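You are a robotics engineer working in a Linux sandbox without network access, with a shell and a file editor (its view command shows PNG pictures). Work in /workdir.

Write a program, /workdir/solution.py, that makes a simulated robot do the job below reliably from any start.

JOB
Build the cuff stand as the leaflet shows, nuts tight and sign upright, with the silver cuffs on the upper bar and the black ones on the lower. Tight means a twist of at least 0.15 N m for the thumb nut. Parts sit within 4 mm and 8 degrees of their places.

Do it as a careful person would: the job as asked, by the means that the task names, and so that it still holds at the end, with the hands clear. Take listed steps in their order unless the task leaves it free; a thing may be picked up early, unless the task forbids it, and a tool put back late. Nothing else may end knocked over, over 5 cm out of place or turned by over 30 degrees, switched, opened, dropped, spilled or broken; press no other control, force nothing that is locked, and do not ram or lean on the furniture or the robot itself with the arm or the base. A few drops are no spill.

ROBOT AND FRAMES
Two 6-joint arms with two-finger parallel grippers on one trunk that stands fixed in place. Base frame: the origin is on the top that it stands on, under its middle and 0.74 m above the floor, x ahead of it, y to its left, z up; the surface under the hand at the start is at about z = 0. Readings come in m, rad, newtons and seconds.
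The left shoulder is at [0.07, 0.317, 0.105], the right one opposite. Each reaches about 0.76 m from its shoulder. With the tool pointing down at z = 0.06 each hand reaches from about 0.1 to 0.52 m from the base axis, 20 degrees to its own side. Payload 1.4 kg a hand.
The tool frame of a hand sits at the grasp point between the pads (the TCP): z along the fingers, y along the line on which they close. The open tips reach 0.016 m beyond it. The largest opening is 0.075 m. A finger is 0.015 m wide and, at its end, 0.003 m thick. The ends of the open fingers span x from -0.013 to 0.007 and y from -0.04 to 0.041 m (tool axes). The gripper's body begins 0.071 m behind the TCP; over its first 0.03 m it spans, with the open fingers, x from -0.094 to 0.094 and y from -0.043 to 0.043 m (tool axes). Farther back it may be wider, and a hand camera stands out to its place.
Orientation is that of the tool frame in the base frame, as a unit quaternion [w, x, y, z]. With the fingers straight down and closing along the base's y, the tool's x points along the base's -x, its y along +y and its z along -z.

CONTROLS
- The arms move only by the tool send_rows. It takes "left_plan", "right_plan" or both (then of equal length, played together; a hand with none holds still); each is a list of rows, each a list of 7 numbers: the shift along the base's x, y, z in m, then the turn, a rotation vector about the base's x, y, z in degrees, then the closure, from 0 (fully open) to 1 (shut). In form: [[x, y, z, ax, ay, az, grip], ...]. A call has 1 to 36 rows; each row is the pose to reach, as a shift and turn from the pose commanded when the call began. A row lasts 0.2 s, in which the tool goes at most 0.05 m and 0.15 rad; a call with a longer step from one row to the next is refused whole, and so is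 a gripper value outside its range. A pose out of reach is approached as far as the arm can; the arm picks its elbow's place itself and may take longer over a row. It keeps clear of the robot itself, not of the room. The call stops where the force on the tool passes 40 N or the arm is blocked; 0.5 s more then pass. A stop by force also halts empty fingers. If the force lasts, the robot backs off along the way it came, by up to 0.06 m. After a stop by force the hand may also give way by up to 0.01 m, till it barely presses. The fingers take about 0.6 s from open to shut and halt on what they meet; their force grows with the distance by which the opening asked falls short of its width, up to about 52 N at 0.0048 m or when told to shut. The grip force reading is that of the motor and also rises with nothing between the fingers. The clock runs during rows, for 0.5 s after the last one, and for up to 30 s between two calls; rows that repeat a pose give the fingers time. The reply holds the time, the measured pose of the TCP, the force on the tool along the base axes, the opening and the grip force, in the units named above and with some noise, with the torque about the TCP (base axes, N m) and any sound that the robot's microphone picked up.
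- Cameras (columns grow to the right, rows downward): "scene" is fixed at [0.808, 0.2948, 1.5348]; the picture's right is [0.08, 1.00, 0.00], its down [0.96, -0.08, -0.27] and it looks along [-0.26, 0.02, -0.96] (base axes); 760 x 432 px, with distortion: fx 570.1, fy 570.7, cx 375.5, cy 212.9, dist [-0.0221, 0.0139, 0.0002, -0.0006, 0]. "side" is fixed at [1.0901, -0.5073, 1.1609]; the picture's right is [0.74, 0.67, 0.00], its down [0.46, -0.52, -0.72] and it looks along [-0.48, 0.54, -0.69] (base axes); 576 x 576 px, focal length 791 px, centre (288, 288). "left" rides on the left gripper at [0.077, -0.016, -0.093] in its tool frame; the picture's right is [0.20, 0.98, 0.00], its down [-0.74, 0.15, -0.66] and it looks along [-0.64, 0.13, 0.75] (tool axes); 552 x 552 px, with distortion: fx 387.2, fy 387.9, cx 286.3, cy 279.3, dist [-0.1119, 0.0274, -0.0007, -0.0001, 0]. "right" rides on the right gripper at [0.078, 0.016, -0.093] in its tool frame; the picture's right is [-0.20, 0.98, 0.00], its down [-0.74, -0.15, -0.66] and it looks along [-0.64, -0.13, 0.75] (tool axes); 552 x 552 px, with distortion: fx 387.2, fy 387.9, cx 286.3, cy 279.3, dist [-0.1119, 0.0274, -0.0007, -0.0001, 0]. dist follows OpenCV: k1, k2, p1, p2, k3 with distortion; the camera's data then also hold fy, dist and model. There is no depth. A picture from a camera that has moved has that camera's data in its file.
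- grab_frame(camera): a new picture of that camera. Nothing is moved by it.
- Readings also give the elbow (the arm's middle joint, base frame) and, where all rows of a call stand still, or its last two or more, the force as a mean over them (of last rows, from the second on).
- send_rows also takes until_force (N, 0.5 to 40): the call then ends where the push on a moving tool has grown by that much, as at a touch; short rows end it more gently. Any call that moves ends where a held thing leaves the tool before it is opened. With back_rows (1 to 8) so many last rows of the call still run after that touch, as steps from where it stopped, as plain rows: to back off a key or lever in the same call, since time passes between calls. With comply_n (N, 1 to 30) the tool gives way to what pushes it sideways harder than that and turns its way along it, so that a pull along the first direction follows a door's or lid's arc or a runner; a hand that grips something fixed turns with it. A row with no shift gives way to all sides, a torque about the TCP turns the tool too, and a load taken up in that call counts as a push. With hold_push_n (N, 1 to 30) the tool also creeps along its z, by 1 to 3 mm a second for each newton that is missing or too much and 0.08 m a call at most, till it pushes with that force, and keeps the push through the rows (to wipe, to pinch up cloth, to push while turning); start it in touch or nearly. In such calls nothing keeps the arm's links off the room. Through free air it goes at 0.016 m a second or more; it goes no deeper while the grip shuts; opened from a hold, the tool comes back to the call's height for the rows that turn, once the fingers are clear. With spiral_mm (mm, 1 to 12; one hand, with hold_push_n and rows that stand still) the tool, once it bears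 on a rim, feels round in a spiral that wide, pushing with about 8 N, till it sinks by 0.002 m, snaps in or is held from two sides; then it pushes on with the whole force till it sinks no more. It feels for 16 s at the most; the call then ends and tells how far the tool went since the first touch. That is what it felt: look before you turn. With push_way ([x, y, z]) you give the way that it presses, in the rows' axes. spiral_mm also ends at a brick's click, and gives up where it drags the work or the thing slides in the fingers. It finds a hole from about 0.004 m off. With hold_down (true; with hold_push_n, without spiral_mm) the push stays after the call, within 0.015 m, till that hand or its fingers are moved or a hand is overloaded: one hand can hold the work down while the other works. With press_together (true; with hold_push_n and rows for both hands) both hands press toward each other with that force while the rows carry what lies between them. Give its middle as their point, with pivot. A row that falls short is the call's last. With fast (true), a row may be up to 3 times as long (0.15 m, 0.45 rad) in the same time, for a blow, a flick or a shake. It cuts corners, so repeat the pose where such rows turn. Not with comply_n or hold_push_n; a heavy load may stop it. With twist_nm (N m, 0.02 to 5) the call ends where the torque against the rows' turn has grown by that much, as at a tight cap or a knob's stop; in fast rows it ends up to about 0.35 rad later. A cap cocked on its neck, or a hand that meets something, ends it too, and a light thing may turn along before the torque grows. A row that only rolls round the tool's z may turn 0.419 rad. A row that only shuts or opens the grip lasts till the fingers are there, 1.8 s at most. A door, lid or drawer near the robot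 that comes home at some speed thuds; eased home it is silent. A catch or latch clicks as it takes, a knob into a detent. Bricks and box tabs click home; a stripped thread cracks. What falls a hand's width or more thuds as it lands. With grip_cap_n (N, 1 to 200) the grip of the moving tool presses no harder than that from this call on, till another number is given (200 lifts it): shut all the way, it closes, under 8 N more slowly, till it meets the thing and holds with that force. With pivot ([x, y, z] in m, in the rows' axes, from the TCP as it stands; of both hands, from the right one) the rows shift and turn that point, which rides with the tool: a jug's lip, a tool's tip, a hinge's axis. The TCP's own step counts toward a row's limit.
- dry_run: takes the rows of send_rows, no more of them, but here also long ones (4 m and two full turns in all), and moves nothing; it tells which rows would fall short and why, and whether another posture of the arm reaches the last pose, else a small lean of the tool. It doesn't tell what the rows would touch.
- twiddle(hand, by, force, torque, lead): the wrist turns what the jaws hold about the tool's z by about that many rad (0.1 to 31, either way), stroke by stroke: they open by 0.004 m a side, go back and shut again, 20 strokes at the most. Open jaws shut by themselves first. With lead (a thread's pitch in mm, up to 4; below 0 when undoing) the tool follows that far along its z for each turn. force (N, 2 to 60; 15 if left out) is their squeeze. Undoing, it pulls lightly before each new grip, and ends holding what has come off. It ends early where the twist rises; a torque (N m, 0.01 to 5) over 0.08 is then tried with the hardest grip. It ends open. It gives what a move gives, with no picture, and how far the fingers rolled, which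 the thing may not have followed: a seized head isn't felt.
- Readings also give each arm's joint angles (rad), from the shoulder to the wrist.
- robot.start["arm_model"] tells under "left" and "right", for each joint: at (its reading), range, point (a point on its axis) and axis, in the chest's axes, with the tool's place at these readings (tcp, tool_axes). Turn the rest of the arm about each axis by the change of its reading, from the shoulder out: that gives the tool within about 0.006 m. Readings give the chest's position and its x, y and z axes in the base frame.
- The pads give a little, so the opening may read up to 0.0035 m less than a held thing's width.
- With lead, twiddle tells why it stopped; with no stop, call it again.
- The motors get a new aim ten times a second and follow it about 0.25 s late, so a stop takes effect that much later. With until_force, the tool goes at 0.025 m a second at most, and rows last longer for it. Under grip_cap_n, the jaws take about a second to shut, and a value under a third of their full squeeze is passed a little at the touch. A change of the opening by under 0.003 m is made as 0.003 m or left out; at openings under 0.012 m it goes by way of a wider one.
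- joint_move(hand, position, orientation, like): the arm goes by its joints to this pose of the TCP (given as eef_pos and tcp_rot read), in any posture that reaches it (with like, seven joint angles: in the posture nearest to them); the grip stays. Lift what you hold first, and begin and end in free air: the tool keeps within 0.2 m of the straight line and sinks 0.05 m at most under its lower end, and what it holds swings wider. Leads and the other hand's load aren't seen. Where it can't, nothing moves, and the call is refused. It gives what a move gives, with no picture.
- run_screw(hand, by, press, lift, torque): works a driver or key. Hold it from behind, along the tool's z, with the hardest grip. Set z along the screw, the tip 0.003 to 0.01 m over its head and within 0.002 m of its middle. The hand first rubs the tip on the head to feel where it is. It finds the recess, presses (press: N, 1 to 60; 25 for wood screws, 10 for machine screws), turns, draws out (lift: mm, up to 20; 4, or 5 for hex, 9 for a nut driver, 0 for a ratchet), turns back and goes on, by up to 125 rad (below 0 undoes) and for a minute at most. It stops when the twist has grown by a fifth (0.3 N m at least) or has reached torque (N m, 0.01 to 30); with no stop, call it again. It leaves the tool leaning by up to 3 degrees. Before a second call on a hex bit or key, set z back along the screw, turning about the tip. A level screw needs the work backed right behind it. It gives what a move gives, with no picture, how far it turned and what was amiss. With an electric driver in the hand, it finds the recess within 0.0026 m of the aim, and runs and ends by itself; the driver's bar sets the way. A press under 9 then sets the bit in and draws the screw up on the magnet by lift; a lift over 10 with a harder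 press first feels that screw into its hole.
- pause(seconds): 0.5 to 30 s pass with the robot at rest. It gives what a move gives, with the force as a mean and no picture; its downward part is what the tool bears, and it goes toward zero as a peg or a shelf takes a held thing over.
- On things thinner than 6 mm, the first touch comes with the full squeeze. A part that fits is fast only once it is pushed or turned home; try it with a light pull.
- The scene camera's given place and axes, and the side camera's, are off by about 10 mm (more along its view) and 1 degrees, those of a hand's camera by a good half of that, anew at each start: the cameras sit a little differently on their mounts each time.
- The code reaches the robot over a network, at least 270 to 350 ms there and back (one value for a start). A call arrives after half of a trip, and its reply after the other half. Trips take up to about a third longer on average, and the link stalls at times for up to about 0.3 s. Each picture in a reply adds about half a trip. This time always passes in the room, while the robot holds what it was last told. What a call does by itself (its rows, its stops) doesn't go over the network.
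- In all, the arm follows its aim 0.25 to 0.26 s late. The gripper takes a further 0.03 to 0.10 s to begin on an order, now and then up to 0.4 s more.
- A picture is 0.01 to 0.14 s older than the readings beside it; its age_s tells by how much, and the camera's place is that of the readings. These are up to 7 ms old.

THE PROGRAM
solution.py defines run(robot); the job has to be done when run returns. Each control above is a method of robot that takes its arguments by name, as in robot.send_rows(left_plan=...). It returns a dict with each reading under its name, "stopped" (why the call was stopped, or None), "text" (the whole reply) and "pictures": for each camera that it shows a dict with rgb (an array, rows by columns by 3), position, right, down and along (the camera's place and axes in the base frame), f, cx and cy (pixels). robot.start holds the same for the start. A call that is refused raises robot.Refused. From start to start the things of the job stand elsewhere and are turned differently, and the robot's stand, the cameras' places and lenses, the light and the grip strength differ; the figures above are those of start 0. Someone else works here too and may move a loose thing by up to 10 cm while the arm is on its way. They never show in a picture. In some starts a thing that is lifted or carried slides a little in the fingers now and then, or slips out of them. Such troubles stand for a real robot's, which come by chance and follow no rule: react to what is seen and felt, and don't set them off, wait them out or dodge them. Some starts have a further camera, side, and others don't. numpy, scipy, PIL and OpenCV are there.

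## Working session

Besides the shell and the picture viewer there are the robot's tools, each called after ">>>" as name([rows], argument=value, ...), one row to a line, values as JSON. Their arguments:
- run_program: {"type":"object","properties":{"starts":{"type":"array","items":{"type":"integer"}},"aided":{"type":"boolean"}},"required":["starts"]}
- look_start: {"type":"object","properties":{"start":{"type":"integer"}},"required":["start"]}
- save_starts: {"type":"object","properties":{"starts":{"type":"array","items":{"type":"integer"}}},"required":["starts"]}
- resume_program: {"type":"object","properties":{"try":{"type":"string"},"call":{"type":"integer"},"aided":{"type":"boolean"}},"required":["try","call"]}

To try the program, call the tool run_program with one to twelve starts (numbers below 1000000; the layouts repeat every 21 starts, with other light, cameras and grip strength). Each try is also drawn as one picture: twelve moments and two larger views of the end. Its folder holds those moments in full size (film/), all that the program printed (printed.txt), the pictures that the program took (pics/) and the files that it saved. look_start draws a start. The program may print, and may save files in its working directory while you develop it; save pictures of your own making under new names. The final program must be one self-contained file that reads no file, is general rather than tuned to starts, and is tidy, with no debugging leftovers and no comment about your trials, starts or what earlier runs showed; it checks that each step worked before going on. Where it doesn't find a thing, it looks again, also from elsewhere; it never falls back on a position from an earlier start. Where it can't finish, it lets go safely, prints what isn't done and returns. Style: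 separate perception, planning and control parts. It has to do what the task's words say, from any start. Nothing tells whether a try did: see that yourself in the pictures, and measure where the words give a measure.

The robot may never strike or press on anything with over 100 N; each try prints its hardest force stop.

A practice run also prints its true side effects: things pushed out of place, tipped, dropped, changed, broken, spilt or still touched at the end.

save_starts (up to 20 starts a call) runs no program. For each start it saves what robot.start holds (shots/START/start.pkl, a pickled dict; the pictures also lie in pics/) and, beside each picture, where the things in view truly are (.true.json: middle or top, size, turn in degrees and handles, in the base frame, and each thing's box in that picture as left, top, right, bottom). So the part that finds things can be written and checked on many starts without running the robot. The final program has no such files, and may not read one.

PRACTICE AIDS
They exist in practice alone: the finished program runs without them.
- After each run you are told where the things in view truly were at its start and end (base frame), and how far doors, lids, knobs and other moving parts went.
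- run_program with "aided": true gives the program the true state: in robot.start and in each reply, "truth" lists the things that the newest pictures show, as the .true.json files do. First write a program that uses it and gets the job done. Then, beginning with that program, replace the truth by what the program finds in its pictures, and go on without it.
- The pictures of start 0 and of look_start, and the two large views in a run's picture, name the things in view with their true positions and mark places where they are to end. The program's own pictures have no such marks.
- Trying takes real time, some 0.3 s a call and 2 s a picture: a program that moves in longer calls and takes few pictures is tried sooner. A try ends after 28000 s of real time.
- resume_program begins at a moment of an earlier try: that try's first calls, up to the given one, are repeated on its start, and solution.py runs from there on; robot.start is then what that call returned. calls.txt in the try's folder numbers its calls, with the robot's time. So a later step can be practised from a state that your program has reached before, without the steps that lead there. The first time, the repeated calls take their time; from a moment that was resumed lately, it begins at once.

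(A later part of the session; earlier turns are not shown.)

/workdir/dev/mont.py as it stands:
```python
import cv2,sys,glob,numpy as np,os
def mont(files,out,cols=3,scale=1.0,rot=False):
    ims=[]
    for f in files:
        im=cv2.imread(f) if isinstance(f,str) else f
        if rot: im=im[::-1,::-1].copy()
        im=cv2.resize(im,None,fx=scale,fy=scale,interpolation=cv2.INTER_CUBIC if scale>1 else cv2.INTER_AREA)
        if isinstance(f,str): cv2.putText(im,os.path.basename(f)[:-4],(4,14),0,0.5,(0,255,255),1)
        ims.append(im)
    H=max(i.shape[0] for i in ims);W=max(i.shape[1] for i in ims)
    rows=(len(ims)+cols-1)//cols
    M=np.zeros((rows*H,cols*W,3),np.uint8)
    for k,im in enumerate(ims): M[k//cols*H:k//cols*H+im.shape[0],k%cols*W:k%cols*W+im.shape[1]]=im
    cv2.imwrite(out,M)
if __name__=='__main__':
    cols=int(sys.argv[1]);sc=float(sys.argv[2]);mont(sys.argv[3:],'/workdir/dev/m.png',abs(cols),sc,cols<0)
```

```bash
cd /workdir; for s in 52 67; do echo "#### $s"; grep -n -E "^==|Trouble|^[a-z ]+: " runs/043_start$s/log.txt | cut -c1-170 | head -70; done
```

```text
#### 52
1:==== STEP finding the parts
266:finding the parts: a sign's holder is nowhere to be found
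275:    raise Trouble(f'a {body.name} is nowhere to be found')
276:a_geometry.Trouble: a sign's holder is nowhere to be found
371:finding the parts: a sign's holder is nowhere to be found
380:    raise Trouble(f'a {body.name} is nowhere to be found')
381:a_geometry.Trouble: a sign's holder is nowhere to be found
476:finding the parts: a sign's holder is nowhere to be found
485:    raise Trouble(f'a {body.name} is nowhere to be found')
486:a_geometry.Trouble: a sign's holder is nowhere to be found
497:== CHECKPOINT finding the parts call 157 t 340.9 cpu 141
498:==== STEP placing the base
519:placing the base: the base is not where it was put
534:    raise Trouble(complaint)
535:a_geometry.Trouble: the base is not where it was put
565:== CHECKPOINT placing the base call 189 t 422.6 cpu 172
566:==== STEP making room
621:== CHECKPOINT making room call 208 t 473.9 cpu 190
622:==== STEP sign
629:sign: the sign is not where it was
650:    raise Trouble(complaint)
651:a_geometry.Trouble: the sign is not where it was
730:sign: a sign's holder is nowhere to be found
745:    raise Trouble(f'a {body.name} is nowhere to be found')
746:a_geometry.Trouble: a sign's holder is nowhere to be found
814:sign: a sign's holder is nowhere to be found
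829:    raise Trouble(f'a {body.name} is nowhere to be found')
830:a_geometry.Trouble: a sign's holder is nowhere to be found
898:sign: a sign's holder is nowhere to be found
913:    raise Trouble(f'a {body.name} is nowhere to be found')
914:a_geometry.Trouble: a sign's holder is nowhere to be found
961:== CHECKPOINT sign call 368 t 744.3 cpu 251
962:==== STEP short post
1172:short post: the short post does not go in
1184:    raise Trouble(f'the {self.held.name} does not go in')
1185:a_geometry.Trouble: the short post does not go in
1238:== CHECKPOINT short post call 515 t 985.7 cpu 296
1239:==== STEP tall post
1324:== CHECKPOINT tall post call 562 t 1064.7 cpu 311
1325:==== STEP lower bar
1374:== CHECKPOINT lower bar call 592 t 1119.2 cpu 319
1375:==== STEP upper bar
1449:== CHECKPOINT upper bar call 638 t 1206.0 cpu 335
1450:==== STEP lower nut
1578:== CHECKPOINT lower nut call 711 t 1442.1 cpu 352
1579:==== STEP upper nut
1587:upper nut: the nut is not where it was
1611:    raise Trouble(complaint)
1612:a_geometry.Trouble: the nut is not where it was
1666:upper nut: there is no way to take the upper nut
1678:    raise Trouble(f'there is no way to take the {step.name}')
1679:a_geometry.Trouble: there is no way to take the upper nut
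1683:upper nut: there is no way to take the upper nut
1695:    raise Trouble(f'there is no way to take the {step.name}')
1696:a_geometry.Trouble: there is no way to take the upper nut
1700:upper nut: there is no way to take the upper nut
1712:    raise Trouble(f'there is no way to take the {step.name}')
1713:a_geometry.Trouble: there is no way to take the upper nut
1717:upper nut: there is no way to take the upper nut
1729:    raise Trouble(f'there is no way to take the {step.name}')
1730:a_geometry.Trouble: there is no way to take the upper nut
1734:upper nut: there is no way to take the upper nut
1746:    raise Trouble(f'there is no way to take the {step.name}')
1747:a_geometry.Trouble: there is no way to take the upper nut
#### 67
1:==== STEP finding the parts
267:finding the parts: a sign's holder is nowhere to be found
276:    raise Trouble(f'a {body.name} is nowhere to be found')
277:a_geometry.Trouble: a sign's holder is nowhere to be found
378:finding the parts: a sign's holder is nowhere to be found
387:    raise Trouble(f'a {body.name} is nowhere to be found')
388:a_geometry.Trouble: a sign's holder is nowhere to be found
492:finding the parts: a sign's holder is nowhere to be found
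501:    raise Trouble(f'a {body.name} is nowhere to be found')
502:a_geometry.Trouble: a sign's holder is nowhere to be found
599:finding the parts: a sign's holder is nowhere to be found
608:    raise Trouble(f'a {body.name} is nowhere to be found')
609:a_geometry.Trouble: a sign's holder is nowhere to be found
697:== CHECKPOINT finding the parts call 239 t 596.5 cpu 281
698:==== STEP placing the base
726:== CHECKPOINT placing the base call 256 t 651.5 cpu 306
727:==== STEP making room
758:making room: the nut is not where it was
776:    raise Trouble(complaint)
777:a_geometry.Trouble: the nut is not where it was
983:== CHECKPOINT making room call 307 t 856.8 cpu 423
984:==== STEP sign
1056:sign: the arm was stopped (out of reach)
1077:    raise Trouble(f"the arm was stopped ({reply['stopped'] or 'out of reach'})")
1078:a_geometry.Trouble: the arm was stopped (out of reach)
1085:== CHECKPOINT sign call 347 t 923.3 cpu 434
1086:==== STEP short post
1092:short post: the silver cuff seems to have been moved
1116:    raise Trouble(f'the {body.name} seems to have been moved')
1117:a_geometry.Trouble: the silver cuff seems to have been moved
1203:== CHECKPOINT short post call 395 t 1024.5 cpu 454
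1204:==== STEP tall post
1265:tall post: the black cuff seems to have been moved
1286:    raise Trouble(f'the {body.name} seems to have been moved')
1287:a_geometry.Trouble: the black cuff seems to have been moved
1360:== CHECKPOINT tall post call 452 t 1148.8 cpu 488
1361:==== STEP lower bar
1412:== CHECKPOINT lower bar call 482 t 1201.8 cpu 497
1413:==== STEP upper bar
1459:== CHECKPOINT upper bar call 511 t 1256.8 cpu 506
1460:==== STEP lower nut
1610:== CHECKPOINT lower nut call 601 t 1529.5 cpu 528
1611:==== STEP upper nut
1628:upper nut: the arm was stopped (stopped in row 36 (left hand): the held thing left the tool; the commanded pose is now the measured one)
1658:    raise Trouble(f"the arm was stopped ({reply['stopped'] or 'out of reach'})")
1659:a_geometry.Trouble: the arm was stopped (stopped in row 36 (left hand): the held thing left the tool; the commanded pose is now the measured one)
1700:upper nut: a nut is nowhere to be found
1715:    raise Trouble(f'a {body.name} is nowhere to be found')
1716:a_geometry.Trouble: a nut is nowhere to be found
1757:upper nut: a nut is nowhere to be found
1772:    raise Trouble(f'a {body.name} is nowhere to be found')
1773:a_geometry.Trouble: a nut is nowhere to be found
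1813:upper nut: a nut is nowhere to be found
1828:    raise Trouble(f'a {body.name} is nowhere to be found')
1829:a_geometry.Trouble: a nut is nowhere to be found
1870:upper nut: a nut is nowhere to be found
1885:    raise Trouble(f'a {body.name} is nowhere to be found')
1886:a_geometry.Trouble: a nut is nowhere to be found
1926:upper nut: a nut is nowhere to be found
1941:    raise Trouble(f'a {body.name} is nowhere to be found')
1942:a_geometry.Trouble: a nut is nowhere to be found
```

View /workdir/runs/043_start67/film.png

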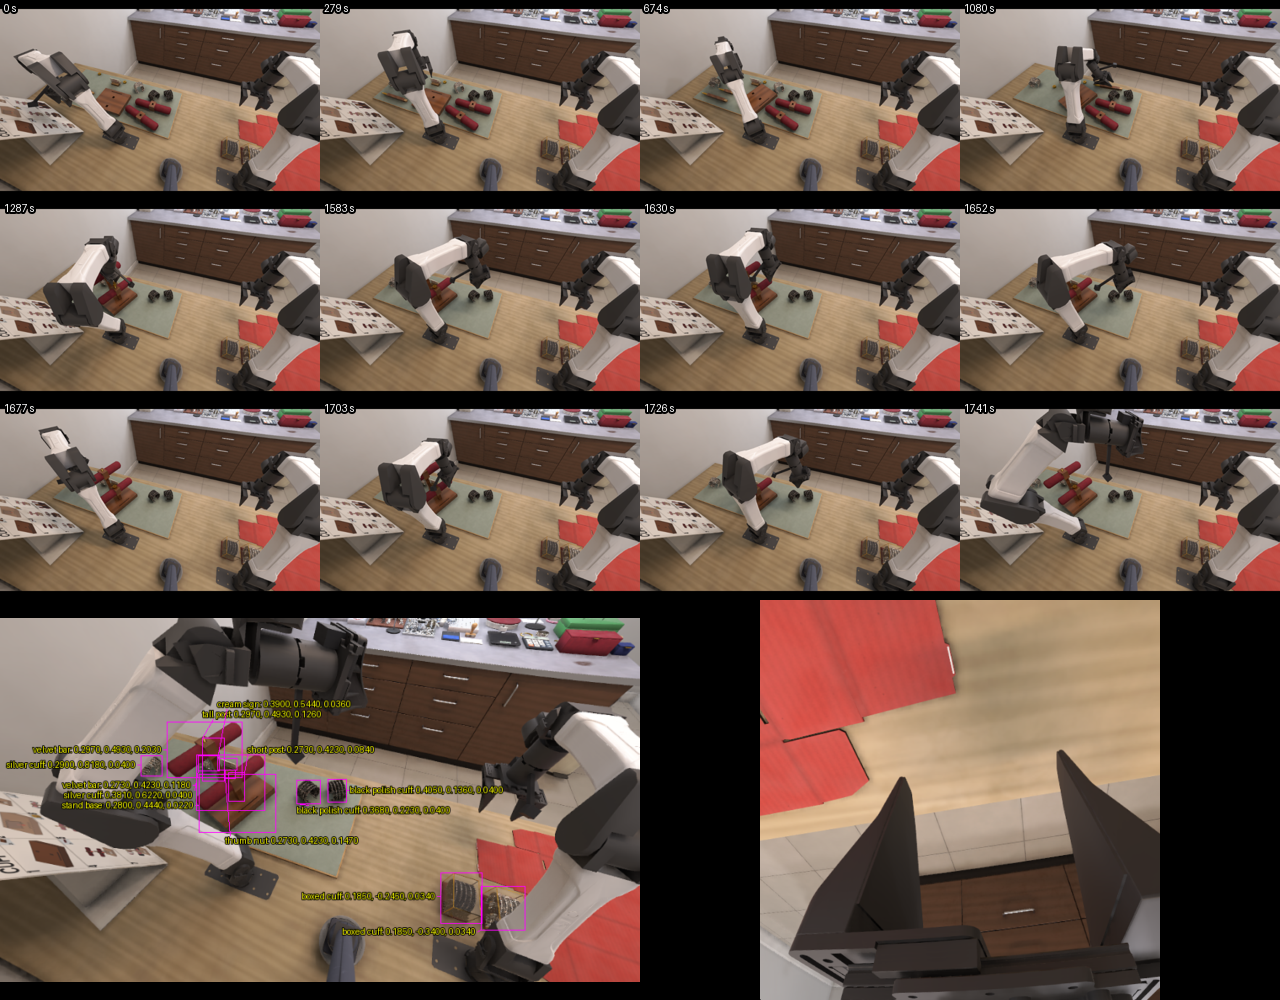

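```bash
cd /workdir; ls -lt runs | head -8; sed -n 1,265p runs/043_start52/log.txt | cut -c1-150 | grep -v "^ *$" | grep -E "find|holder|sign" | head -90
```

```text
total 320
drwxr-xr-x 4 agent agent  4096 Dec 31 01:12 043_start67
drwxr-xr-x 4 agent agent 12288 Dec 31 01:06 043_start52
drwxr-xr-x 4 agent agent  4096 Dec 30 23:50 039_start17
drwxr-xr-x 4 agent agent  4096 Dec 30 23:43 039_start3
drwxr-xr-x 4 agent agent  4096 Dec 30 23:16 038_start57
drwxr-xr-x 4 agent agent  4096 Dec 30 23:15 038_start59
drwxr-xr-x 4 agent agent  4096 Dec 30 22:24 037_start56
==== STEP finding the parts
      find board 0.45 [0.33 0.36] 90
      find base 0.55 [0.27 0.31] 10
      find bar 0.78 [0.22 0.08] 90
      find bar 0.75 [ 0.29 -0.01] 95
      find tall post 0.79 [0.21 0.55] 90
      find short post 0.60 [0.28 0.55] 90
      find black cuff 0.69 [0.31 0.21] 100
      find black cuff 0.62 [0.45 0.17] 0
      find silver cuff 0.54 [0.49 0.79] 30
      find silver cuff 0.35 [0.59 0.52] 100
      find sign's holder 0.22 [0.48 0.47] 170
      find nut 0.81 [0.41 0.09] 0
      find nut 0.64 [0.28 0.63] 0
      find base 0.62 [0.27 0.34] 85
      find short post 0.36 [0.35 0.43] -150
      find silver cuff 0.30 [0.58 0.27] 50
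      find sign's holder 0.20 [0.48 0.02] 160
      find base 0.36 [0.63 0.21] 10
      find short post 0.30 [ 0.26 -0.04] -85
      find silver cuff 0.29 [ 0.5  -0.05] 30
      find sign's holder 0.59 [0.48 0.08] 90
      find base 0.68 [0.27 0.35] 90
      find short post 0.26 [0.44 0.46] -120
      find silver cuff 0.26 [0.57 0.48] 120
      find short post 0.76 [0.27 0.51] 90
      find silver cuff 0.37 [0.43 0.8 ] 0
      see sign's holder False share 0.34 n 90 off [ -3.5 -17.2  -1.4   0.2   0.    0.9] sd [4.9 7.1 2.1 0.5 0.4 8.1]
      see sign's holder True share 0.58 n 156 off [ -3.4 -14.4   2.3  -0.5   0.1   0.6] sd [4.9 7.1 2.1 0.4 0.4 8.1]
      see sign False share 0.52 n 103 off [-0.8 -5.5  4.  11.2  0.5  0.5] sd [4.5 0.8 1.4 2.  0.5 0.7]
      find silver cuff 0.24 [ 0.6  -0.06] 10
      find sign's holder 0.28 [0.45 0.39] 10
      find silver cuff 0.07 [0.4  0.39] 0
      see sign's holder False share 0.31 n 151 off [ -5.6   8.2  -1.   -1.4  -8.4 -10.1] sd [6.1 4.8 0.9 0.3 0.3 8. ]
      see sign's holder False share 0.25 n 144 off [-5.4  6.1  0.7 -2.  -9.  -9.9] sd [6.1 4.8 0.9 0.3 0.3 8. ]
      find silver cuff 0.56 [0.38 0.62] 120
      find sign's holder 0.34 [0.45 0.34] 10
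      see sign's holder False share 0.20 n 117 off [37.7 -2.6 10.6 -1.5 -6.  -5.7] sd [6.1 4.7 0.9 0.3 0.4 8. ]
      see sign's holder False share 0.35 n 120 off [22.8  0.5  6.9  7.3 43.2 -3.7] sd [6.1 4.7 0.9 0.3 0.4 8. ]
      find sign's holder 0.37 [0.45 0.55] 90
      see sign's holder False share 0.54 n 100 off [ 14.1 -32.8  -1.    0.1   0.1   0.5] sd [5.8 5.9 1.  0.3 0.3 8. ]
      see sign's holder False share 0.10 n 142 off [-5.6  8.6 -0.1  0.   0.  -0.2] sd [5.9 6.  1.  0.3 0.3 8. ]
      find sign's holder 0.44 [0.45 0.49] 60
      see sign's holder False share 0.02 n 119 off [-0.8  0.3 -0.   0.   0.  -1.3] sd [6.5 4.7 0.9 0.3 0.3 8. ]
      see sign's holder False share 0.12 n 142 off [-25.1  -0.6  -0.    0.    0.1  11.7] sd [6.5 4.7 0.9 0.3 0.3 8. ]
```

```bash
cd /workdir; cat src/e2_eyes.py; cat src/e_belief.py
```

```text
from e_belief import *  # dev


# ----------------------------------------------------------------------------------------------
# Perception: what the hand camera tells about things whose places are roughly known
# ----------------------------------------------------------------------------------------------

def plausible(expected, T, covariance):
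    off = motion_between(expected, T)
    return off @ np.linalg.solve(covariance, off) < 20


def floored(information, covariance):
    """The information that is left when a further error is reckoned with."""
    return information @ np.linalg.inv(np.eye(6) + covariance @ information)


class Eyes:
    def __init__(self, robot, belief):
        self.robot, self.belief = robot, belief
        self.picture = self.hand = self.fingers = None

    def snap(self):
        belief = self.belief
        self.picture = Picture(self.robot.grab_frame(camera='left')['pictures']['left'])
        belief.arrive(belief.arm.backward(self.picture.given_pose @ inverse(CAMERA_MOUNT)))
        self.hand, self.fingers = hand_shape(belief.opening)

    def screens(self, body):
        """What may hide the body, in the camera's axes."""
        belief = self.belief
        eye = inverse(belief.where(belief.camera))
        others = [(other.kind.shape, eye @ belief.where(other), 0.7 * MM) for other in belief.things()
                  if other is not body and other.kind is not BOARD]
        return [(self.hand, inverse(belief.camera.T), 0.8 * MM), *others]

    def share_in_view(self, body):
        """How much of the body's edges should show in the picture."""
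        T, shape = self.belief.between(self.belief.camera, body).T, body.kind.shape
        if not self.picture.contains(self.picture.project(carry(T, shape.points))).any():
            return 0.0
        shown = len(Sight(self.picture, shape, T, self.screens(body)).points)
        return shown / max(len(shape.seen_from(inverse(T)[:3, 3])), 1)

    def see_fingers(self):
        frame = self.belief.between(self.belief.camera, self.belief.hand)
        match = match_edges(self.picture, self.fingers, frame.T, self.belief.doubt(frame) + spread(0.3, 0.1))
        note('fingers', match, frame)  # dev
        if match.share > 0.6:
            self.belief.observe(frame, match.T, floored(match.information, spread(0.1, 0.03)))

    def see(self, body, slack=None):
        """Whether the body shows about where it is believed to be; if so, the belief is sharpened.

        Slack is the covariance of a move that it may have made since it was last seen."""
        belief, kind, screens = self.belief, body.kind, self.screens(body)
        frame = belief.between(belief.camera, body)
        doubt = 2 * belief.doubt(frame) + spread(0.5, 0.2)
        match, moved = match_edges(self.picture, kind.shape, frame.T, doubt, screens), 0
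        if slack is not None:
            other = match_edges(self.picture, kind.shape, frame.T, doubt + slack, screens)
            off = motion_between(frame.T, other.T)
            surprise = off @ floored(other.information, doubt) @ off
            if surprise > 12 and (other.share > match.share + 0.04 or not plausible(frame.T, match.T, doubt)):
                note('(tight)', match, frame)  # dev
                match, moved = other, slack
        seen = match.share > kind.least_share and match.count > 15 and plausible(frame.T, match.T, doubt + moved)
        note(body.name, match, frame, seen, belief)  # dev
        if seen:
            blur = kind.blur + (spread(0.3, 0.8) if body.parent is belief.hand else 0)
            belief.loosen(body, moved)
            belief.observe(frame, match.T, floored(match.information, blur))
        return seen

    def see_lying(self, body):
        """The same for a loose thing, which may lie tilted on an edge, or have rolled."""
        belief = self.belief
        from_its_end = abs(unit(belief.between(body, belief.camera).T[:3, 3])[0]) > np.cos(55 * DEG)
        if from_its_end and self.share_in_view(body) > 0.7:
            self.choose_stance(body, body.kind.rolls)
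        return self.see(body, level_spread(belief.where(body), (4, 4, 7), (14, 14, 6)))

    def recognise(self, body):
        """The same for a thing that was only sighted from afar, and may lie in any of its stances."""
        if not any(other.parent is body for other in self.belief.things()):
            self.choose_stance(body, body.kind.stances)
        return self.see_lying(body)

    def choose_stance(self, body, stances):
        belief, screens = self.belief, self.screens(body)

        def merit(stance):
            frame = belief.between(belief.camera, body) @ stance
            slack = level_spread(belief.where(body) @ stance, (2, 2, 4), (7, 7, 2))
            match = match_edges(self.picture, body.kind.shape, frame.T, 2 * belief.doubt(frame) + slack, screens)
            note('(stance %s)' % np.round(rotation_vector(stance[:3, :3]) / DEG), match, frame)  # dev
            off = motion_between(frame.T, match.T)[3:]
            return match.share - 0.15 * np.linalg.norm(off) - 0.04 * min(apart(pose(), stance)[1], 1.2)

        if len(stances) > 1:
            belief.attach(body, body.parent, max(stances, key=merit))


def note(name, match, frame, seen=None, belief=None):  # dev
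    K = np.repeat([1000, 57.3], 3)  # dev
    print('      see', name, seen, 'share %.2f n %d' % (match.share, match.count), 'off', np.round(motion_between(frame.T, match.T) * K, 1), '' if belief is None else 'sd %s' % np.round(np.sqrt(np.diag(belief.doubt(frame))) * K, 1))  # dev
from c_vision import *  # dev


# ----------------------------------------------------------------------------------------------
# Perception: one Kalman filter over the arm's errors, the cameras' places and the things' poses
# ----------------------------------------------------------------------------------------------

def adjoint(T):
    """Carries a small motion from a pose's own axes to those that the pose is given in."""
    A = np.kron(np.eye(2), T[:3, :3])
    A[:3, 3:] = np.cross(T[:3, 3], T[:3, :3].T).T
    return A


def level_spread(T, shifts_mm, turns_deg):
    """Like spread, but given along the world's axes for a thing at T."""
    A = np.kron(np.eye(2), T[:3, :3].T)
    return A @ spread(shifts_mm, turns_deg) @ A.T


class Frame:
    """A pose, with its small motion for a change in each of the filter's unknowns."""

    def __init__(self, T, gain):
        self.T, self.gain = T, gain

    def __matmul__(self, other):
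        T, gain = (other.T, other.gain) if isinstance(other, Frame) else (other, 0)
        return Frame(self.T @ T, adjoint(inverse(T)) @ self.gain + gain)

    def inverse(self):
        return Frame(inverse(self.T), -adjoint(self.T) @ self.gain)


MISSING, SIGHTED, SURE = range(3)

LEAFLET_CORNER = Shape([box((-200, 0), 600, (0, 300))], spacing=500)
TRUNK = Shape([prism(12, [(0, 100), (90, 100)]), prism(12, [(0, 50), (900, 50)])], spacing=500)
FOOT_PLATE = Shape([box((-40, 45), 204, (0, 8)), prism(12, [(0, 100), (60, 100)])], spacing=500)
OTHER_ARM = Shape([box((-110, 400), 150, (-300, 130))], spacing=500)


class Body:
    """Something with a pose of its own, which is given in its parent's axes or the world's."""
    fallen = False

    def __init__(self, name, kind, slot):
        self.name, self.kind, self.slot = name, kind, slot
        self.T = self.parent = self.sighting = None
        self.state = MISSING

    @property
    def placed(self):
        return self.T is not None and (self.parent is None or self.parent.slot is None or self.parent.placed)

    @property
    def balls(self):
        """The balls that stand for it, in its parent's axes."""
        return np.c_[carry(self.T, self.kind.balls[:, :3]), self.kind.balls[:, 3]]


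class Belief:
    OFFSET_DOUBT = np.array([1.5, 1.5, 1.5, 2.5, 2.5, 2.5]) * DEG
    FLEX = np.array([0, 0.05, 0.05, 0.4, 0.4, 0.4]) * DEG
    PLAY = np.array([0, 0, 0, 0.1, 0.1, 0.1]) * DEG
    WOBBLE = np.array([0.08, 0.05, 0.06, 0.12, 0.12, 0.12]) * DEG

    def __init__(self, arm, posture, other_hand):
        self.arm, self.posture, self.opening, self.load = arm, posture, FULL_OPENING, 0.0
        self.other_hand = other_hand
        self.errors = np.array([np.zeros(6), self.FLEX, self.PLAY, np.zeros(6)])
        self.P = np.diag(np.r_[self.OFFSET_DOUBT, 0.7 * self.FLEX, 0.8 * self.PLAY, self.WOBBLE] ** 2)
        self.bodies = []
        self.hand = Body('hand', None, None)
        self.foot, self.camera, self.scene = self.add('foot'), self.add('hand camera'), self.add('scene camera')
        self.board, self.sign = self.add('board', BOARD), self.add('sign', SIGN)
        self.stock = [self.add(name, kind) for name, kind in STOCK]
        self.base, self.holder = (next(body for body in self.stock if body.kind is kind) for kind in (BASE, HOLDER))
        self.place(self.foot, pose(arm.foot), spread((8, 5, 3), (0.5, 0.8, 0.3)))
        self.place(self.camera, CAMERA_MOUNT, spread((3, 4, 5.5), 0.4), self.hand)
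        self.place(self.sign, INTO_HOLDER[-1], spread((2, 0.7, 0.4), (2, 0.3, 0.5)), self.holder)

    def add(self, name, kind=None):
        body = Body(name, kind, slice(len(self.P), len(self.P) + 6))
        self.P = np.pad(self.P, (0, 6))
        self.bodies.append(body)
        return body

    def things(self):
        return [body for body in self.bodies if body.kind and body.placed]

    def fixtures(self):
        """Shapes and poses of what is to be kept clear of besides: the leaflet behind the board, and the robot."""
        placed = [(TRUNK, pose()), (FOOT_PLATE, pose(self.arm.foot)), (OTHER_ARM, self.other_hand)]
        if self.board.T is not None:
            corners = carry(self.board.T, BOARD.shape.corners)
            rear, edge = corners[:, 0].min(), max(corners[:, 1].mean() + 0.03, self.arm.foot[1] + 0.1)
            placed.append((LEAFLET_CORNER, shift(rear - 0.01, edge + 0.3) @ turn(Y, -27 * DEG)))
        return placed

    def place(self, body, T, covariance, parent=None, state=SURE):
        """Forgets all about the body and starts from this pose."""
        body.T, body.parent, body.state, body.sighting = T, parent, state, None
        self.P[body.slot], self.P[:, body.slot] = 0, 0
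        self.loosen(body, covariance)

    def loosen(self, body, covariance):
        self.P[body.slot, body.slot] += covariance

    def attach(self, body, parent, stance=pose()):
        """From now on the body moves with that parent, or with nothing; it may be given another stance."""
        frame = (self.frame(body) if parent is None else self.between(parent, body)) @ stance
        change = np.eye(len(self.P))
        change[body.slot] = frame.gain
        self.P = change @ self.P @ change.T
        body.T, body.parent = frame.T, parent

    def snapshot(self):
        return self.P.copy(), self.errors.copy(), [body.T for body in self.bodies]

    def restore(self, snapshot):
        self.P, self.errors, poses = snapshot
        for body, T in zip(self.bodies, poses):
            body.T = T

    def arrive(self, posture):
        """A new reading of the joints; the more a joint has turned, the less its wobble is known."""
        turned = np.abs(posture - self.posture)
        kept = np.r_[np.ones(18), np.exp(-turned / 0.05 - turned.max() / 0.3), np.ones(len(self.P) - 24)]
        self.P *= np.outer(kept, kept)
        self.P[18:24, 18:24] += np.diag(self.WOBBLE ** 2 * (1 - kept[18:24] ** 2))
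        self.errors[3] *= kept[18:24]
        self.posture = posture

    def _error_terms(self, postures):
        torques = self.arm.weight_torques(postures, self.load)
        return np.stack([np.ones_like(torques), torques, np.tanh(torques / 0.05), np.ones_like(torques)], axis=-2)

    def true_postures(self, readings):
        return readings + (self._error_terms(readings) * self.errors).sum(-2)

    def readings_for(self, postures):
        guess = 2 * postures - self.true_postures(postures)
        return guess + postures - self.true_postures(guess)

    @property
    def stand(self):
        """Carries the arm's own axes to the world's."""
        return self.foot.T @ pose(-self.arm.foot)

    def frame(self, body):
        gain = np.zeros((6, len(self.P)))
        if body is self.hand:
            tools = self.arm.forward(self.true_postures(self.posture) + 1e-5 * np.eye(7, 6, -1))
            joints = np.array([motion_between(tools[0], T) / 1e-5 for T in tools[1:]]).T
            gain[:, :24] = np.hstack([joints * terms for terms in self._error_terms(self.posture)])
            return self.frame(self.foot) @ pose(-self.arm.foot) @ Frame(tools[0], gain)
        gain[:, body.slot] = np.eye(6)
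        own = Frame(body.T, gain)
        return own if body.parent is None else self.frame(body.parent) @ own

    def between(self, origin, body):
        return self.frame(origin).inverse() @ self.frame(body)

    def where(self, body):
        if body is self.hand:
            return self.stand @ self.arm.forward(self.true_postures(self.posture))
        return body.T if body.parent is None else self.where(body.parent) @ body.T

    def doubt(self, frame):
        return frame.gain @ self.P @ frame.gain.T

    def spot_doubt(self, body, origin=None):
        """How far the body's origin may be off, in the world or from another body."""
        frame = self.frame(body) if origin is None else self.between(origin, body)
        return np.sqrt(np.trace(self.doubt(frame)[:3, :3]))

    def observe(self, frame, T, information):
        """Takes in that the frame is at T, as surely as the information matrix says."""
        weight = information @ np.linalg.inv(np.eye(6) + self.doubt(frame) @ information)
        blend_in = self.P @ frame.gain.T @ weight
        change = blend_in @ motion_between(frame.T, T)
        self.P = self.P - blend_in @ frame.gain @ self.P
        self.P = (self.P + self.P.T) / 2
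        self.errors += change[:24].reshape(4, 6)
        for body in self.bodies:
            if body.T is not None:
                body.T = nudged(body.T, change[body.slot])
```

```bash
cd /workdir; sed -n 1,130p runs/043_start52/log.txt | cut -c1-140 | grep -v -E "stance|fingers"; ls runs/043_start52/pics | head -30
```

```text
==== STEP finding the parts
      find board 0.45 [0.33 0.36] 90
      find base 0.55 [0.27 0.31] 10
      find bar 0.78 [0.22 0.08] 90
      find bar 0.75 [ 0.29 -0.01] 95
      find tall post 0.79 [0.21 0.55] 90
      find short post 0.60 [0.28 0.55] 90
      find black cuff 0.69 [0.31 0.21] 100
      find black cuff 0.62 [0.45 0.17] 0
      find silver cuff 0.54 [0.49 0.79] 30
      find silver cuff 0.35 [0.59 0.52] 100
      find sign's holder 0.22 [0.48 0.47] 170
      find nut 0.81 [0.41 0.09] 0
      find nut 0.64 [0.28 0.63] 0
     > 2 rows t 15.0 trail [ 0.  -0.2 -0. ] [-0.  -0.   0.  -0.  -0.1 -0. ] F [-0.6, 0.8, 0.2] T [-0.01, 0.04, -0.04] w 0.075 0.1 head pan, 
     > 8 rows t 17.4 trail [-0.6  0.2 -0.4] [-0.   0.4 -0.4  0.5 -0.   0.4] F [-1.1, 1.3, -2.9] T [-0.01, 0.0, 0.0] w 0.075 0.0 head pan, ti
    PIC 3
      find base 0.62 [0.27 0.34] 85
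      find short post 0.36 [0.35 0.43] -150
      find silver cuff 0.30 [0.58 0.27] 50
      find sign's holder 0.20 [0.48 0.02] 160
      find base 0.36 [0.63 0.21] 10
      find short post 0.30 [ 0.26 -0.04] -85
      find silver cuff 0.29 [ 0.5  -0.05] 30
      find sign's holder 0.59 [0.48 0.08] 90
     > 17 rows t 28.9 trail [-0.9 -1.3  0.6] [-0.  -0.1 -0.   0.2 -0.4 -0.5] F [-1.6, 0.0, 0.1] T [-0.06, 0.03, -0.04] w 0.075 0.0 head pan,
    PIC 6
      find base 0.68 [0.27 0.35] 90
      find short post 0.26 [0.44 0.46] -120
      find silver cuff 0.26 [0.57 0.48] 120
      find short post 0.76 [0.27 0.51] 90
      find silver cuff 0.37 [0.43 0.8 ] 0
     > 7 rows t 36.4 trail [ 0.6  1.2 -0. ] [-0.1  0.1 -0.2 -0.   0.2  0.1] F [2.9, 0.9, -0.8] T [0.08, -0.05, 0.01] w 0.075 0.0 head pan, t
    PIC 9
      see base True share 0.99 n 249 off [-16.2  14.7  -1.2  -0.7  -0.    0.8] sd [19.5 22.4  8.5  3.1  2.5  3.8]
     > 9 rows t 41.8 trail [-0.2  1.3 -0.2] [-0.1  0.4 -0.4  0.5  0.4 -0.3] F [4.9, 0.8, 2.2] T [0.06, 0.01, -0.05] w 0.075 0.0 head pan, ti
    PIC 11
      see base True share 0.94 n 201 off [-2.1  1.8  0.8  0.3  0.4 -0. ] sd [2.2 4.3 1.2 0.6 0.4 0.2]
      see black cuff True share 0.75 n 159 off [-7.8  5.2 -0.3  0.1 -0.   1.3] sd [ 6.1  7.9  1.1  0.5  0.4 12.1]
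     > 6 rows t 52.1 trail [-0.  -0.9  0.4] [-0.  -0.4  0.6 -0.8 -0.4 -0.3] F [-5.9, 2.6, -2.2] T [-0.08, -0.06, -0.04] w 0.075 0.1 head pan
    PIC 13
      see base True share 0.95 n 87 off [-0.5  0.3  0.3  0.4  0.2 -0.1] sd [1.9 1.4 1.5 0.4 0.4 0.2]
      see black cuff True share 0.86 n 128 off [-19.3  -2.2  -2.6   0.2   0.4   2.1] sd [ 7.8  6.4  1.9  0.4  0.4 12.1]
      see nut True share 0.84 n 100 off [10.2 -2.4  2.5 -0.3 -0.2  0.4] sd [6.7 5.2 1.6 0.4 0.4 1. ]
     > 4 rows t 63.7 trail [ 0.1 -0.4  1.5] [-0.1 -0.4  0.4 -0.5 -0.3 -0.2] F [-9.6, 2.5, -3.8] T [-0.06, -0.06, -0.01] w 0.075 0.0 head pan
    PIC 15
      see sign's holder False share 0.34 n 90 off [ -3.5 -17.2  -1.4   0.2   0.    0.9] sd [4.9 7.1 2.1 0.5 0.4 8.1]
     > 4 rows t 67.0 trail [0.3 0.4 1.2] [ 0.1  0.1 -0.5  0.4  0.3  0.3] F [-7.4, 1.5, -2.6] T [0.07, -0.02, 0.05] w 0.075 0.1 head pan, til
    PIC 17
      see sign's holder True share 0.58 n 156 off [ -3.4 -14.4   2.3  -0.5   0.1   0.6] sd [4.9 7.1 2.1 0.4 0.4 8.1]
      see sign False share 0.52 n 103 off [-0.8 -5.5  4.  11.2  0.5  0.5] sd [4.5 0.8 1.4 2.  0.5 0.7]
     > 9 rows t 71.3 trail [-0.1  0.  -1. ] [-0.2  0.4 -0.3  0.4 -0.5  0.2] F [5.8, -6.6, 1.9] T [0.05, 0.04, 0.06] w 0.075 0.0 head pan, ti
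    PIC 19
      see bar True share 0.91 n 377 off [-1.  -2.   3.6  0.1  0.8  3.1] sd [5.4 6.6 2.6 0.6 0.6 3.1]
     > 5 rows t 76.5 trail [ 0.5  0.9 -0.3] [ 0.  -0.  -0.   0.1  0.4  0.1] F [3.3, -4.0, 0.9] T [0.02, 0.02, 0.06] w 0.075 0.0 head pan, ti
    PIC 21
      see base True share 0.95 n 86 off [ 0.5  1.7 -1.6  0.3  0.2  0.2] sd [1.7 1.7 1.4 0.4 0.4 0.2]
      see bar True share 0.89 n 397 off [-1.6 -3.   0.7  0.1  0.1  0.1] sd [4.7 5.3 0.8 0.4 0.3 3.1]
     > 16 rows t 84.3 trail [ 0.1 -0.6 -0.4] [-0.1  0.1 -0.2  0.2 -0.4  0.3] F [-4.5, -4.3, -1.9] T [-0.01, -0.02, 0.02] w 0.075 0.2 head pa
    PIC 23
      see short post True share 0.77 n 297 off [ 0.3 -0.9  3.5  0.5  0.  -0. ] sd [1.2 4.9 5.9 4.1 0.5 0.4]
     > 3 rows t 88.1 trail [ 0.8  0.7 -0.8] [ 0.2  0.3 -0.1 -0.2  0.4  0.6] F [4.2, 2.6, -0.3] T [0.02, -0.01, -0.01] w 0.075 0.1 head pan, 
    PIC 25
      see base True share 0.87 n 104 off [ 2.8  0.9 -0.8 -0.2 -0.4 -0. ] sd [1.1 1.5 0.9 0.3 0.3 0.2]
000_left.json
000_left.png
000_right.json
000_right.png
000_scene.json
000_scene.png
000_side.json
000_side.png
004_left.json
004_left.png
005_scene.json
005_scene.png
008_left.json
008_left.png
009_scene.json
009_scene.png
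012_left.json
012_left.png
015_left.json
015_left.png
018_left.json
018_left.png
021_left.json
021_left.png
023_left.json
023_left.png
026_left.json
026_left.png
029_left.json
029_left.png
```

```bash
cd /workdir; cat dev/ov.py | head -30; sed -n 130,266p runs/043_start52/log.txt | cut -c1-120 | grep -v -E "stance|fingers|rows t" | grep -B3 -E "holder|sign" | head -90
```

```text
"""python3 dev/ov.py run cols scale calls... : overlays of the belief on a run's pictures -> dev/m.png"""
from aid import *
from mont import mont
import glob
def rundir(n):
    n,_,s=str(n).partition('_'); return glob.glob('/workdir/runs/%03d_start%s'%(int(n),s or '*'))[0]
def logfile(d): return f'{d}/log.txt' if os.path.exists(f'{d}/log.txt') else f'{d}/printed.txt'
def picture(run,n,cam='left'):
    d=rundir(run); fs=sorted(glob.glob(f'{d}/pics/*_{cam}.json')); vs=sorted(glob.glob(f'{d}/v_*.pkl'))
    ns=[int(l.split()[1]) for l in open(logfile(d)) if l.startswith('    PIC')]; f=fs[len(fs)-len(ns)+ns.index(n)]
    j=json.load(open(f)); j['rgb']=cv2.imread(f[:-4]+'png')[:,:,::-1]; return Picture(j)
def view(run,n):
    v=pickle.load(open(f'{rundir(run)}/v_{n:03d}.pkl','rb')); hs=hand_shape(v['opening'])[0]
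    v['screens']=lambda i:[(hs,inverse(v['camera']),.0008)]+[(KINDS[k].shape,T,.0007) for j,(_,k,T,_) in enumerate(v['things']) if j!=i and k!='board']
    return v
def shown(run,n,sc):
    if not os.path.exists(f'{rundir(run)}/v_{n:03d}.pkl'): im=draw(picture(run,n),[],sc)
    else:
        v=view(run,n); im=draw(picture(run,n),[(KINDS[k].shape,T,v['screens'](i),{True:(0,255,0),False:(0,0,255),None:(255,200,0)}[None if r is None else bool(r)]) for i,(_,k,T,r) in enumerate(v['things']) if k!='board'],sc)
    cv2.putText(im,f'{run}:{n}',(4,14),0,.5,(0,255,255),1); return im
if __name__=='__main__':
    run,cols,sc=sys.argv[1],int(sys.argv[2]),float(sys.argv[3])
    mont([shown(*(a.split(':')[0],int(a.split(':')[1])) if ':' in a else (run,int(a)),sc) for a in sys.argv[4:]],'/workdir/dev/m.png',cols)
    PIC 31
      see base True share 0.97 n 341 off [-0.2 -0.   0.4  0.1  0.1 -0. ] sd [0.9 0.9 0.5 0.2 0.2 0.2]
      find silver cuff 0.24 [ 0.6  -0.06] 10
      find sign's holder 0.28 [0.45 0.39] 10
--
    PIC 34
      see base True share 0.97 n 101 off [ 0.1  0.5  0.1  0.2 -0.  -0. ] sd [0.9 0.8 0.7 0.2 0.2 0.2]
      see (tight) None share 0.25 n 114 off [ -6.7  -1.    0.1   0.    0.  -10.3] 
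      see sign's holder False share 0.31 n 151 off [ -5.6   8.2  -1.   -1.4  -8.4 -10.1] sd [6.1 4.8 0.9 0.3 0.3 8. ]
    PIC 36
      see base True share 0.97 n 134 off [ 0.5  0.6  0.2  0.1 -0.  -0.1] sd [0.8 0.8 0.6 0.2 0.2 0.2]
      see (tight) None share 0.19 n 144 off [ -5.3   5.9   0.2   0.   -0.  -10.1] 
      see sign's holder False share 0.25 n 144 off [-5.4  6.1  0.7 -2.  -9.  -9.9] sd [6.1 4.8 0.9 0.3 0.3 8. ]
    PIC 38
      find silver cuff 0.56 [0.38 0.62] 120
      find sign's holder 0.34 [0.45 0.34] 10
    PIC 41
      see (tight) None share 0.14 n 111 off [38.6  3.4  0.6 -0.1 -0.2  5.1] 
      see sign's holder False share 0.20 n 117 off [37.7 -2.6 10.6 -1.5 -6.  -5.7] sd [6.1 4.7 0.9 0.3 0.4 8. ]
    PIC 43
      see (tight) None share 0.13 n 103 off [11.9  0.2  0.3  0.  -0.1 -8.9] 
      see sign's holder False share 0.35 n 120 off [22.8  0.5  6.9  7.3 43.2 -3.7] sd [6.1 4.7 0.9 0.3 0.4 8. ]
    PIC 45
      see silver cuff True share 0.82 n 173 off [ -2.4 -16.4  -0.1  -0.    0.1   0.9] sd [ 6.6  5.9  1.   0.3  0.3 12. ]
    PIC 47
      find sign's holder 0.37 [0.45 0.55] 90
    PIC 50
      see base True share 0.90 n 147 off [ 0.4  0.6 -0.   0.2 -0.   0.1] sd [0.9 1.  0.8 0.2 0.2 0.2]
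      see sign's holder False share 0.54 n 100 off [ 14.1 -32.8  -1.    0.1   0.1   0.5] sd [5.8 5.9 1.  0.3 0.3 8. ]
    PIC 52
      see sign's holder False share 0.10 n 142 off [-5.6  8.6 -0.1  0.   0.  -0.2] sd [5.9 6.  1.  0.3 0.3 8. ]
    PIC 54
      see base True share 0.98 n 70 off [ 0.2 -0.   0.1 -0.  -0.   0. ] sd [0.8 1.  0.5 0.2 0.2 0.2]
      find sign's holder 0.44 [0.45 0.49] 60
    PIC 57
      see sign's holder False share 0.02 n 119 off [-0.8  0.3 -0.   0.   0.  -1.3] sd [6.5 4.7 0.9 0.3 0.3 8. ]
    PIC 59
      see sign's holder False share 0.12 n 142 off [-25.1  -0.6  -0.    0.    0.1  11.7] sd [6.5 4.7 0.9 0.3 0.3 8. ]
finding the parts: a sign's holder is nowhere to be found
```

```bash
cd /workdir; sed -n 984,1085p runs/043_start67/log.txt | cut -c1-150 | grep -v -E "fingers|File|^    [a-z(]|\^\^"
```

```text
==== STEP sign
direct 1.3831313289200131
     > 33 rows t 864.8 trail [ 0.8 -0.1  0.4] [-0.1  0.  -0.4  0.  -0.5  0.4] F [-7.5, -0.5, -0.2] T [-0.03, -0.07, 0.06] w 0.0234 0.1 head pan, tilt:
      find board 0.49 [0.33 0.45] 89
    PIC 310
      see base True share 0.96 n 133 off [-0.7  0.4 -0.1 -0.2  0.1  0.2] sd [0.8 0.7 0.7 0.2 0.2 0.2]
      see sign True share 0.57 n 55 off [ 3.1  6.5  2.1 -3.8  3.7 -5.3] sd [1.1 1.5 1.2 1.9 1.  1.4]
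     > 5 rows t 871.0 trail [0.2 0.1 0.1] [ 0.1  0.2 -0.2  0.2  0.4  0.4] F [9.1, 2.1, -0.1] T [0.06, 0.02, 0.0] w 0.0234 0.1 head pan, tilt: [0.34, 0
     > 4 rows t 872.6 trail [ 1.1 -0.1  3.8] [ 0.1 -0.1 -0.7  0.7  0.1  0.5] F [-0.7, -0.5, 1.3] T [0.02, 0.0, 0.01] w 0.0234 0.0 head pan, tilt: [0.3
     > 2 rows t 874.4 trail [ 0.3 -0.3  0.5] [ 0.1  0.1 -0.3  0.3  0.1  0.1] F [-0.3, 0.3, 0.1] T [0.01, 0.01, -0.01] w 0.0 45.6 head pan, tilt: [0.34
     > 5 rows t 876.2 trail [ 0.2 -0.1 -1.5] [ 0.   0.3 -0.1  0.1  0.1  0.1] F [0.6, -0.5, -3.1] T [-0.01, -0.05, 0.02] w 0.0 45.1 head pan, tilt: [0.
    PIC 315
      see base True share 0.89 n 128 off [ 0.1 -0.2 -0.  -0.1  0.   0.1] sd [0.7 0.6 0.6 0.2 0.2 0.1]
      see (tight) None share 0.27 n 67 off [-0.6  1.  -0.5  1.2  0.1 -0.2] 
      see sign False share 0.89 n 62 off [-8.5  1.7  7.2  3.6 -2.8 -6.7] sd [1.  0.5 1.1 1.  0.7 1. ]
      see (tight) None share 0.27 n 67 off [-0.6  1.  -0.5  1.2  0.1 -0.2] 
      see sign True share 0.91 n 62 off [-8.4  2.1  8.7  3.5 -2.8 -6.9] sd [1.  0.5 1.1 1.  0.7 1. ]
     > 36 rows t 885.5 trail [1.4 1.4 0. ] [-0.1 -0.  -0.1 -0.3  0.2 -0.2] F [-0.1, 0.7, 1.5] T [0.0, 0.01, -0.06] w 0.0 45.7 head pan, tilt: [0.34, 0
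    PIC 318
      see base True share 0.86 n 260 off [ 0.3 -0.4  0.5 -0.1  0.1 -0.1] sd [0.8 0.7 0.5 0.2 0.2 0.2]
      see (tight) None share 0.57 n 59 off [ 0.2  0.8 -0.3  0.3 -0.2 -0. ] 
      see sign True share 0.70 n 66 off [ 1.9  2.6 -9.6  2.6 -1.5  0.1] sd [0.4 0.3 1.8 0.3 0.9 0.3]
     > 4 rows t 889.1 trail [-0.7  0.9  0.1] [ 0.1  0.3 -0.   0.2  0.6  0.4] F [4.5, 0.1, 0.7] T [0.02, 0.07, -0.01] w 0.0 44.8 head pan, tilt: [0.34,
     > 2 rows t 890.3 trail [-0.7  0.7  0.6] [-0.2 -0.  -0.1  0.2 -0.  -0.1] F [2.8, -0.6, -0.1] T [0.06, 0.03, 0.03] w 0.0 45.3 head pan, tilt: [0.34
     > 2 rows t 891.5 trail [-0.3 -0.2  0.4] [ 0.  -0.1  0.   0.1 -0.   0.1] F [2.2, -0.7, 0.8] T [0.04, 0.02, 0.0] w 0.0 46.1 head pan, tilt: [0.34, 
    PIC 322
      see base True share 0.84 n 272 off [-0.1  0.1  0.5 -0.   0.  -0. ] sd [0.6 0.5 0.4 0.1 0.1 0.1]
      see sign True share 0.70 n 64 off [ 0.1  0.4 -0.9  0.1 -0.3 -0. ] sd [0.9 0.3 2.6 0.3 2.5 0.3]
off [ 1.09  0.19 -3.53] [-0.1  -0.65  0.2 ]
     > 3 rows t 893.9 trail [ 0.1 -0.6 -0.1] [ 0.2 -0.1  0.1 -0.2  0.1  0.3] F [2.9, -0.6, -1.3] T [0.05, 0.02, 0.06] w 0.0 44.6 head pan, tilt: [0.34
    PIC 324
      see base True share 0.87 n 275 off [-0.2  0.4  0.5  0.1  0.   0. ] sd [0.4 0.3 0.3 0.1 0.1 0.1]
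      see sign True share 0.71 n 64 off [ 0.   0.4 -0.9  0.1 -0.3 -0. ] sd [0.9 0.3 2.4 0.3 2.4 0.3]
off [ 1.45  0.13 -2.99] [-0.32 -0.17  0.13]
     > 2 rows t 896.1 trail [ 0.7 -1.  -1.4] [ 0.1  0.1  0.1 -0.3 -0.2  0.1] F [0.2, -0.5, -2.8] T [0.11, -0.07, 0.0] w 0.0 45.4 head pan, tilt: [0.34
     > 2 rows t 897.3 trail [0.3 0.3 0.3] [-0.1 -0.  -0.1  0.  -0.1 -0.1] F [-1.3, -1.3, -2.8] T [0.03, -0.03, 0.08] w 0.0 45.6 head pan, tilt: [0.34,
    PIC 327
      see base True share 0.82 n 269 off [-0.7  0.4  0.1 -0.   0.1  0.2] sd [0.5 0.4 0.3 0.1 0.1 0.1]
      see sign True share 0.70 n 65 off [ 0.1  1.  -1.2  0.2  0.1  0. ] sd [0.9 0.3 2.  0.2 2.3 0.2]
off [ 1.68  0.62 -1.79] [-0.01  0.03  0.05]
     > 4 rows t 899.8 trail [-1.  -0.8  2.8] [ 0.1 -0.2 -0.3  0.7 -0.1  0.1] F [2.3, 0.7, 2.1] T [0.03, 0.07, 0.03] w 0.0 45.2 head pan, tilt: [0.34, 
entered 0.0 0.0 [-0.88 -1.09  2.8 ]
     > 3 rows t 901.2 trail [0.3 0.3 0.7] [-0.1  0.1 -0.3  0.2 -0.  -0. ] F [0.8, -0.2, -2.9] T [0.09, -0.06, 0.05] w 0.0 45.8 head pan, tilt: [0.34, 
     > 2 rows t 902.4 trail [-1.   0.1  0.9] [-0.2 -0.3  0.1  0.1 -0.2 -0.2] F [5.2, 1.4, 0.3] T [0.07, 0.02, -0.02] w 0.0 45.3 head pan, tilt: [0.34,
     > 2 rows t 903.6 trail [0.6 0.1 0.2] [ 0.  -0.  -0.1 -0.  -0.1 -0.3] F [-0.2, -0.2, -0.1] T [0.01, -0.02, -0.04] w 0.0 45.1 head pan, tilt: [0.34
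    PIC 332
      see base True share 0.80 n 259 off [ 0.6 -0.6  0.1 -0.1  0.  -0.1] sd [0.7 0.5 0.4 0.1 0.2 0.1]
      see sign True share 0.69 n 64 off [ 0.2  0.1 -0.2  0.   0.1 -0. ] sd [0.8 0.2 1.9 0.2 2.2 0.2]
off [ 1.42  0.72 -0.74] [-0.07 -0.02 -0.19]
     > 2 rows t 905.8 trail [ 0.7  0.1 -0.7] [ 0.1  0.2 -0.  -0.1  0.1 -0.1] F [-0.9, 1.9, -0.1] T [0.0, 0.0, -0.02] w 0.0 45.3 head pan, tilt: [0.34,
     > 2 rows t 907.0 trail [ 0.7 -0.7 -0.1] [ 0.3  0.1 -0.1  0.   0.   0. ] F [1.2, 2.5, -0.5] T [0.0, -0.03, 0.0] w 0.0 44.9 head pan, tilt: [0.34, 
     > 2 rows t 908.1 trail [ 0.4  0.1 -0.1] [-0.1 -0.  -0.1 -0.1 -0.2 -0.1] F [0.8, -0.4, 1.3] T [-0.03, 0.04, 0.01] w 0.0 45.6 head pan, tilt: [0.34
    PIC 336
      see base True share 0.84 n 257 off [-0.8  0.4  0.4  0.1  0.1  0.1] sd [0.4 0.3 0.3 0.1 0.1 0.1]
      see sign True share 0.69 n 62 off [ 0.  -0.6  0.6 -0.1 -0.5 -0.1] sd [0.8 0.2 1.8 0.2 2.1 0.2]
off [ 1.75  0.43 -0.44] [0.07 0.2  0.16]
     > 2 rows t 910.3 trail [0.4 0.2 0.3] [-0.2 -0.1 -0.1 -0.  -0.2  0.1] F [4.3, -0.1, 0.7] T [0.0, -0.03, 0.04] w 0.0 46.0 head pan, tilt: [0.34, 0.
    PIC 338
      see base True share 0.84 n 258 off [-0.1  0.2  0.3  0.  -0.   0.1] sd [0.3 0.2 0.3 0.1 0.1 0.1]
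      see sign True share 0.70 n 63 off [-0.1 -0.  -0.2 -0.  -0.9 -0.1] sd [0.8 0.2 1.7 0.2 1.9 0.2]
off [ 1.53  0.9  -0.12] [-0.02  0.13  0.31]
     > 4 rows t 912.9 trail [-0.8 -0.4  1.5] [-0.1 -0.1 -0.2  0.4 -0.2  0.1] F [1.3, 0.4, 1.4] T [-0.04, 0.05, 0.03] w 0.0 45.2 head pan, tilt: [0.34,
entered 0.0 -1.4 [-0.67 -0.65  1.61]
     > 3 rows t 914.3 trail [ 0.3 -0.   2.1] [-0.1  0.1 -0.5  0.6 -0.1  0.2] F [-0.8, -0.1, 1.9] T [-0.01, 0.03, 0.0] w 0.0 45.0 head pan, tilt: [0.34
    PIC 341
      see base True share 0.94 n 230 off [-0.3 -0.3  0.2 -0.   0.   0. ] sd [0.6 0.5 0.3 0.1 0.2 0.1]
      see (tight) None share 0.78 n 25 off [ 2.3  1.9 -2.6 -0.1  7.1  0.2] 
      see sign True share 0.92 n 22 off [ 2.6  1.8 -8.4  0.8  4.5  0. ] sd [0.7 0.2 1.6 0.2 1.8 0.2]
home [-1.49  0.27 -9.64]
     > 4 rows t 916.7 trail [-0.3 -1.2 -0.8] [-0.2 -0.7  0.5 -0.6 -0.8 -0.5] F [-4.5, 0.7, -0.8] T [-0.03, -0.05, 0.0] w 0.0 44.9 head pan, tilt: [0.3
     > 2 rows t 918.3 trail [ 1.  -0.1 -0.2] [-0.2 -0.2 -0.1 -0.2 -0.5 -0.4] F [-4.3, 0.8, -1.0] T [-0.04, -0.09, -0.02] w 0.0119 0.1 head pan, tilt: 
     > 5 rows t 920.1 trail [-0.6  1.2 -2.5] [-0.4 -0.4  0.8 -0.9 -0.1 -0.4] F [-5.3, 0.1, -2.2] T [0.03, -0.03, -0.04] w 0.0119 0.0 left hand out of 
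sign: the arm was stopped (out of reach)
Traceback (most recent call last):
a_geometry.Trouble: the arm was stopped (out of reach)
     > 2 rows t 921.3 trail [-0.7  1.1 -2.4] [-0.4 -0.4  0.8 -0.9 -0.1 -0.4] F [-0.6, 0.3, -0.3] T [0.02, 0.02, -0.06] w 0.0119 0.0 head pan, tilt: [0
    PIC 346
      see base True share 0.85 n 265 off [ 0.6 -0.1  0.1 -0.   0.  -0.1] sd [0.8 0.6 0.4 0.1 0.2 0.2]
      see sign True share 0.99 n 39 off [ 0.8 -1.8 -0.2  5.1  0.1 -0. ] sd [0.7 1.  0.4 3.  0.3 0.6]
fitted [ 0.66 -1.65 -0.01  5.09  0.04  0.05]
     > 1 rows t 923.3 trail [-0.8  1.  -2.4] [-0.3 -0.5  0.8 -0.9 -0.1 -0.4] F [-1.2, 1.1, 0.3] T [0.03, -0.05, -0.05] w 0.0119 0.1 head pan, tilt: [0
== CHECKPOINT sign call 347 t 923.3 cpu 434
```

```bash
cd /workdir; python3 dev/ov.py 43_67 3 0.8 310 315 318 336 341 346
```

```text
(no output)
```

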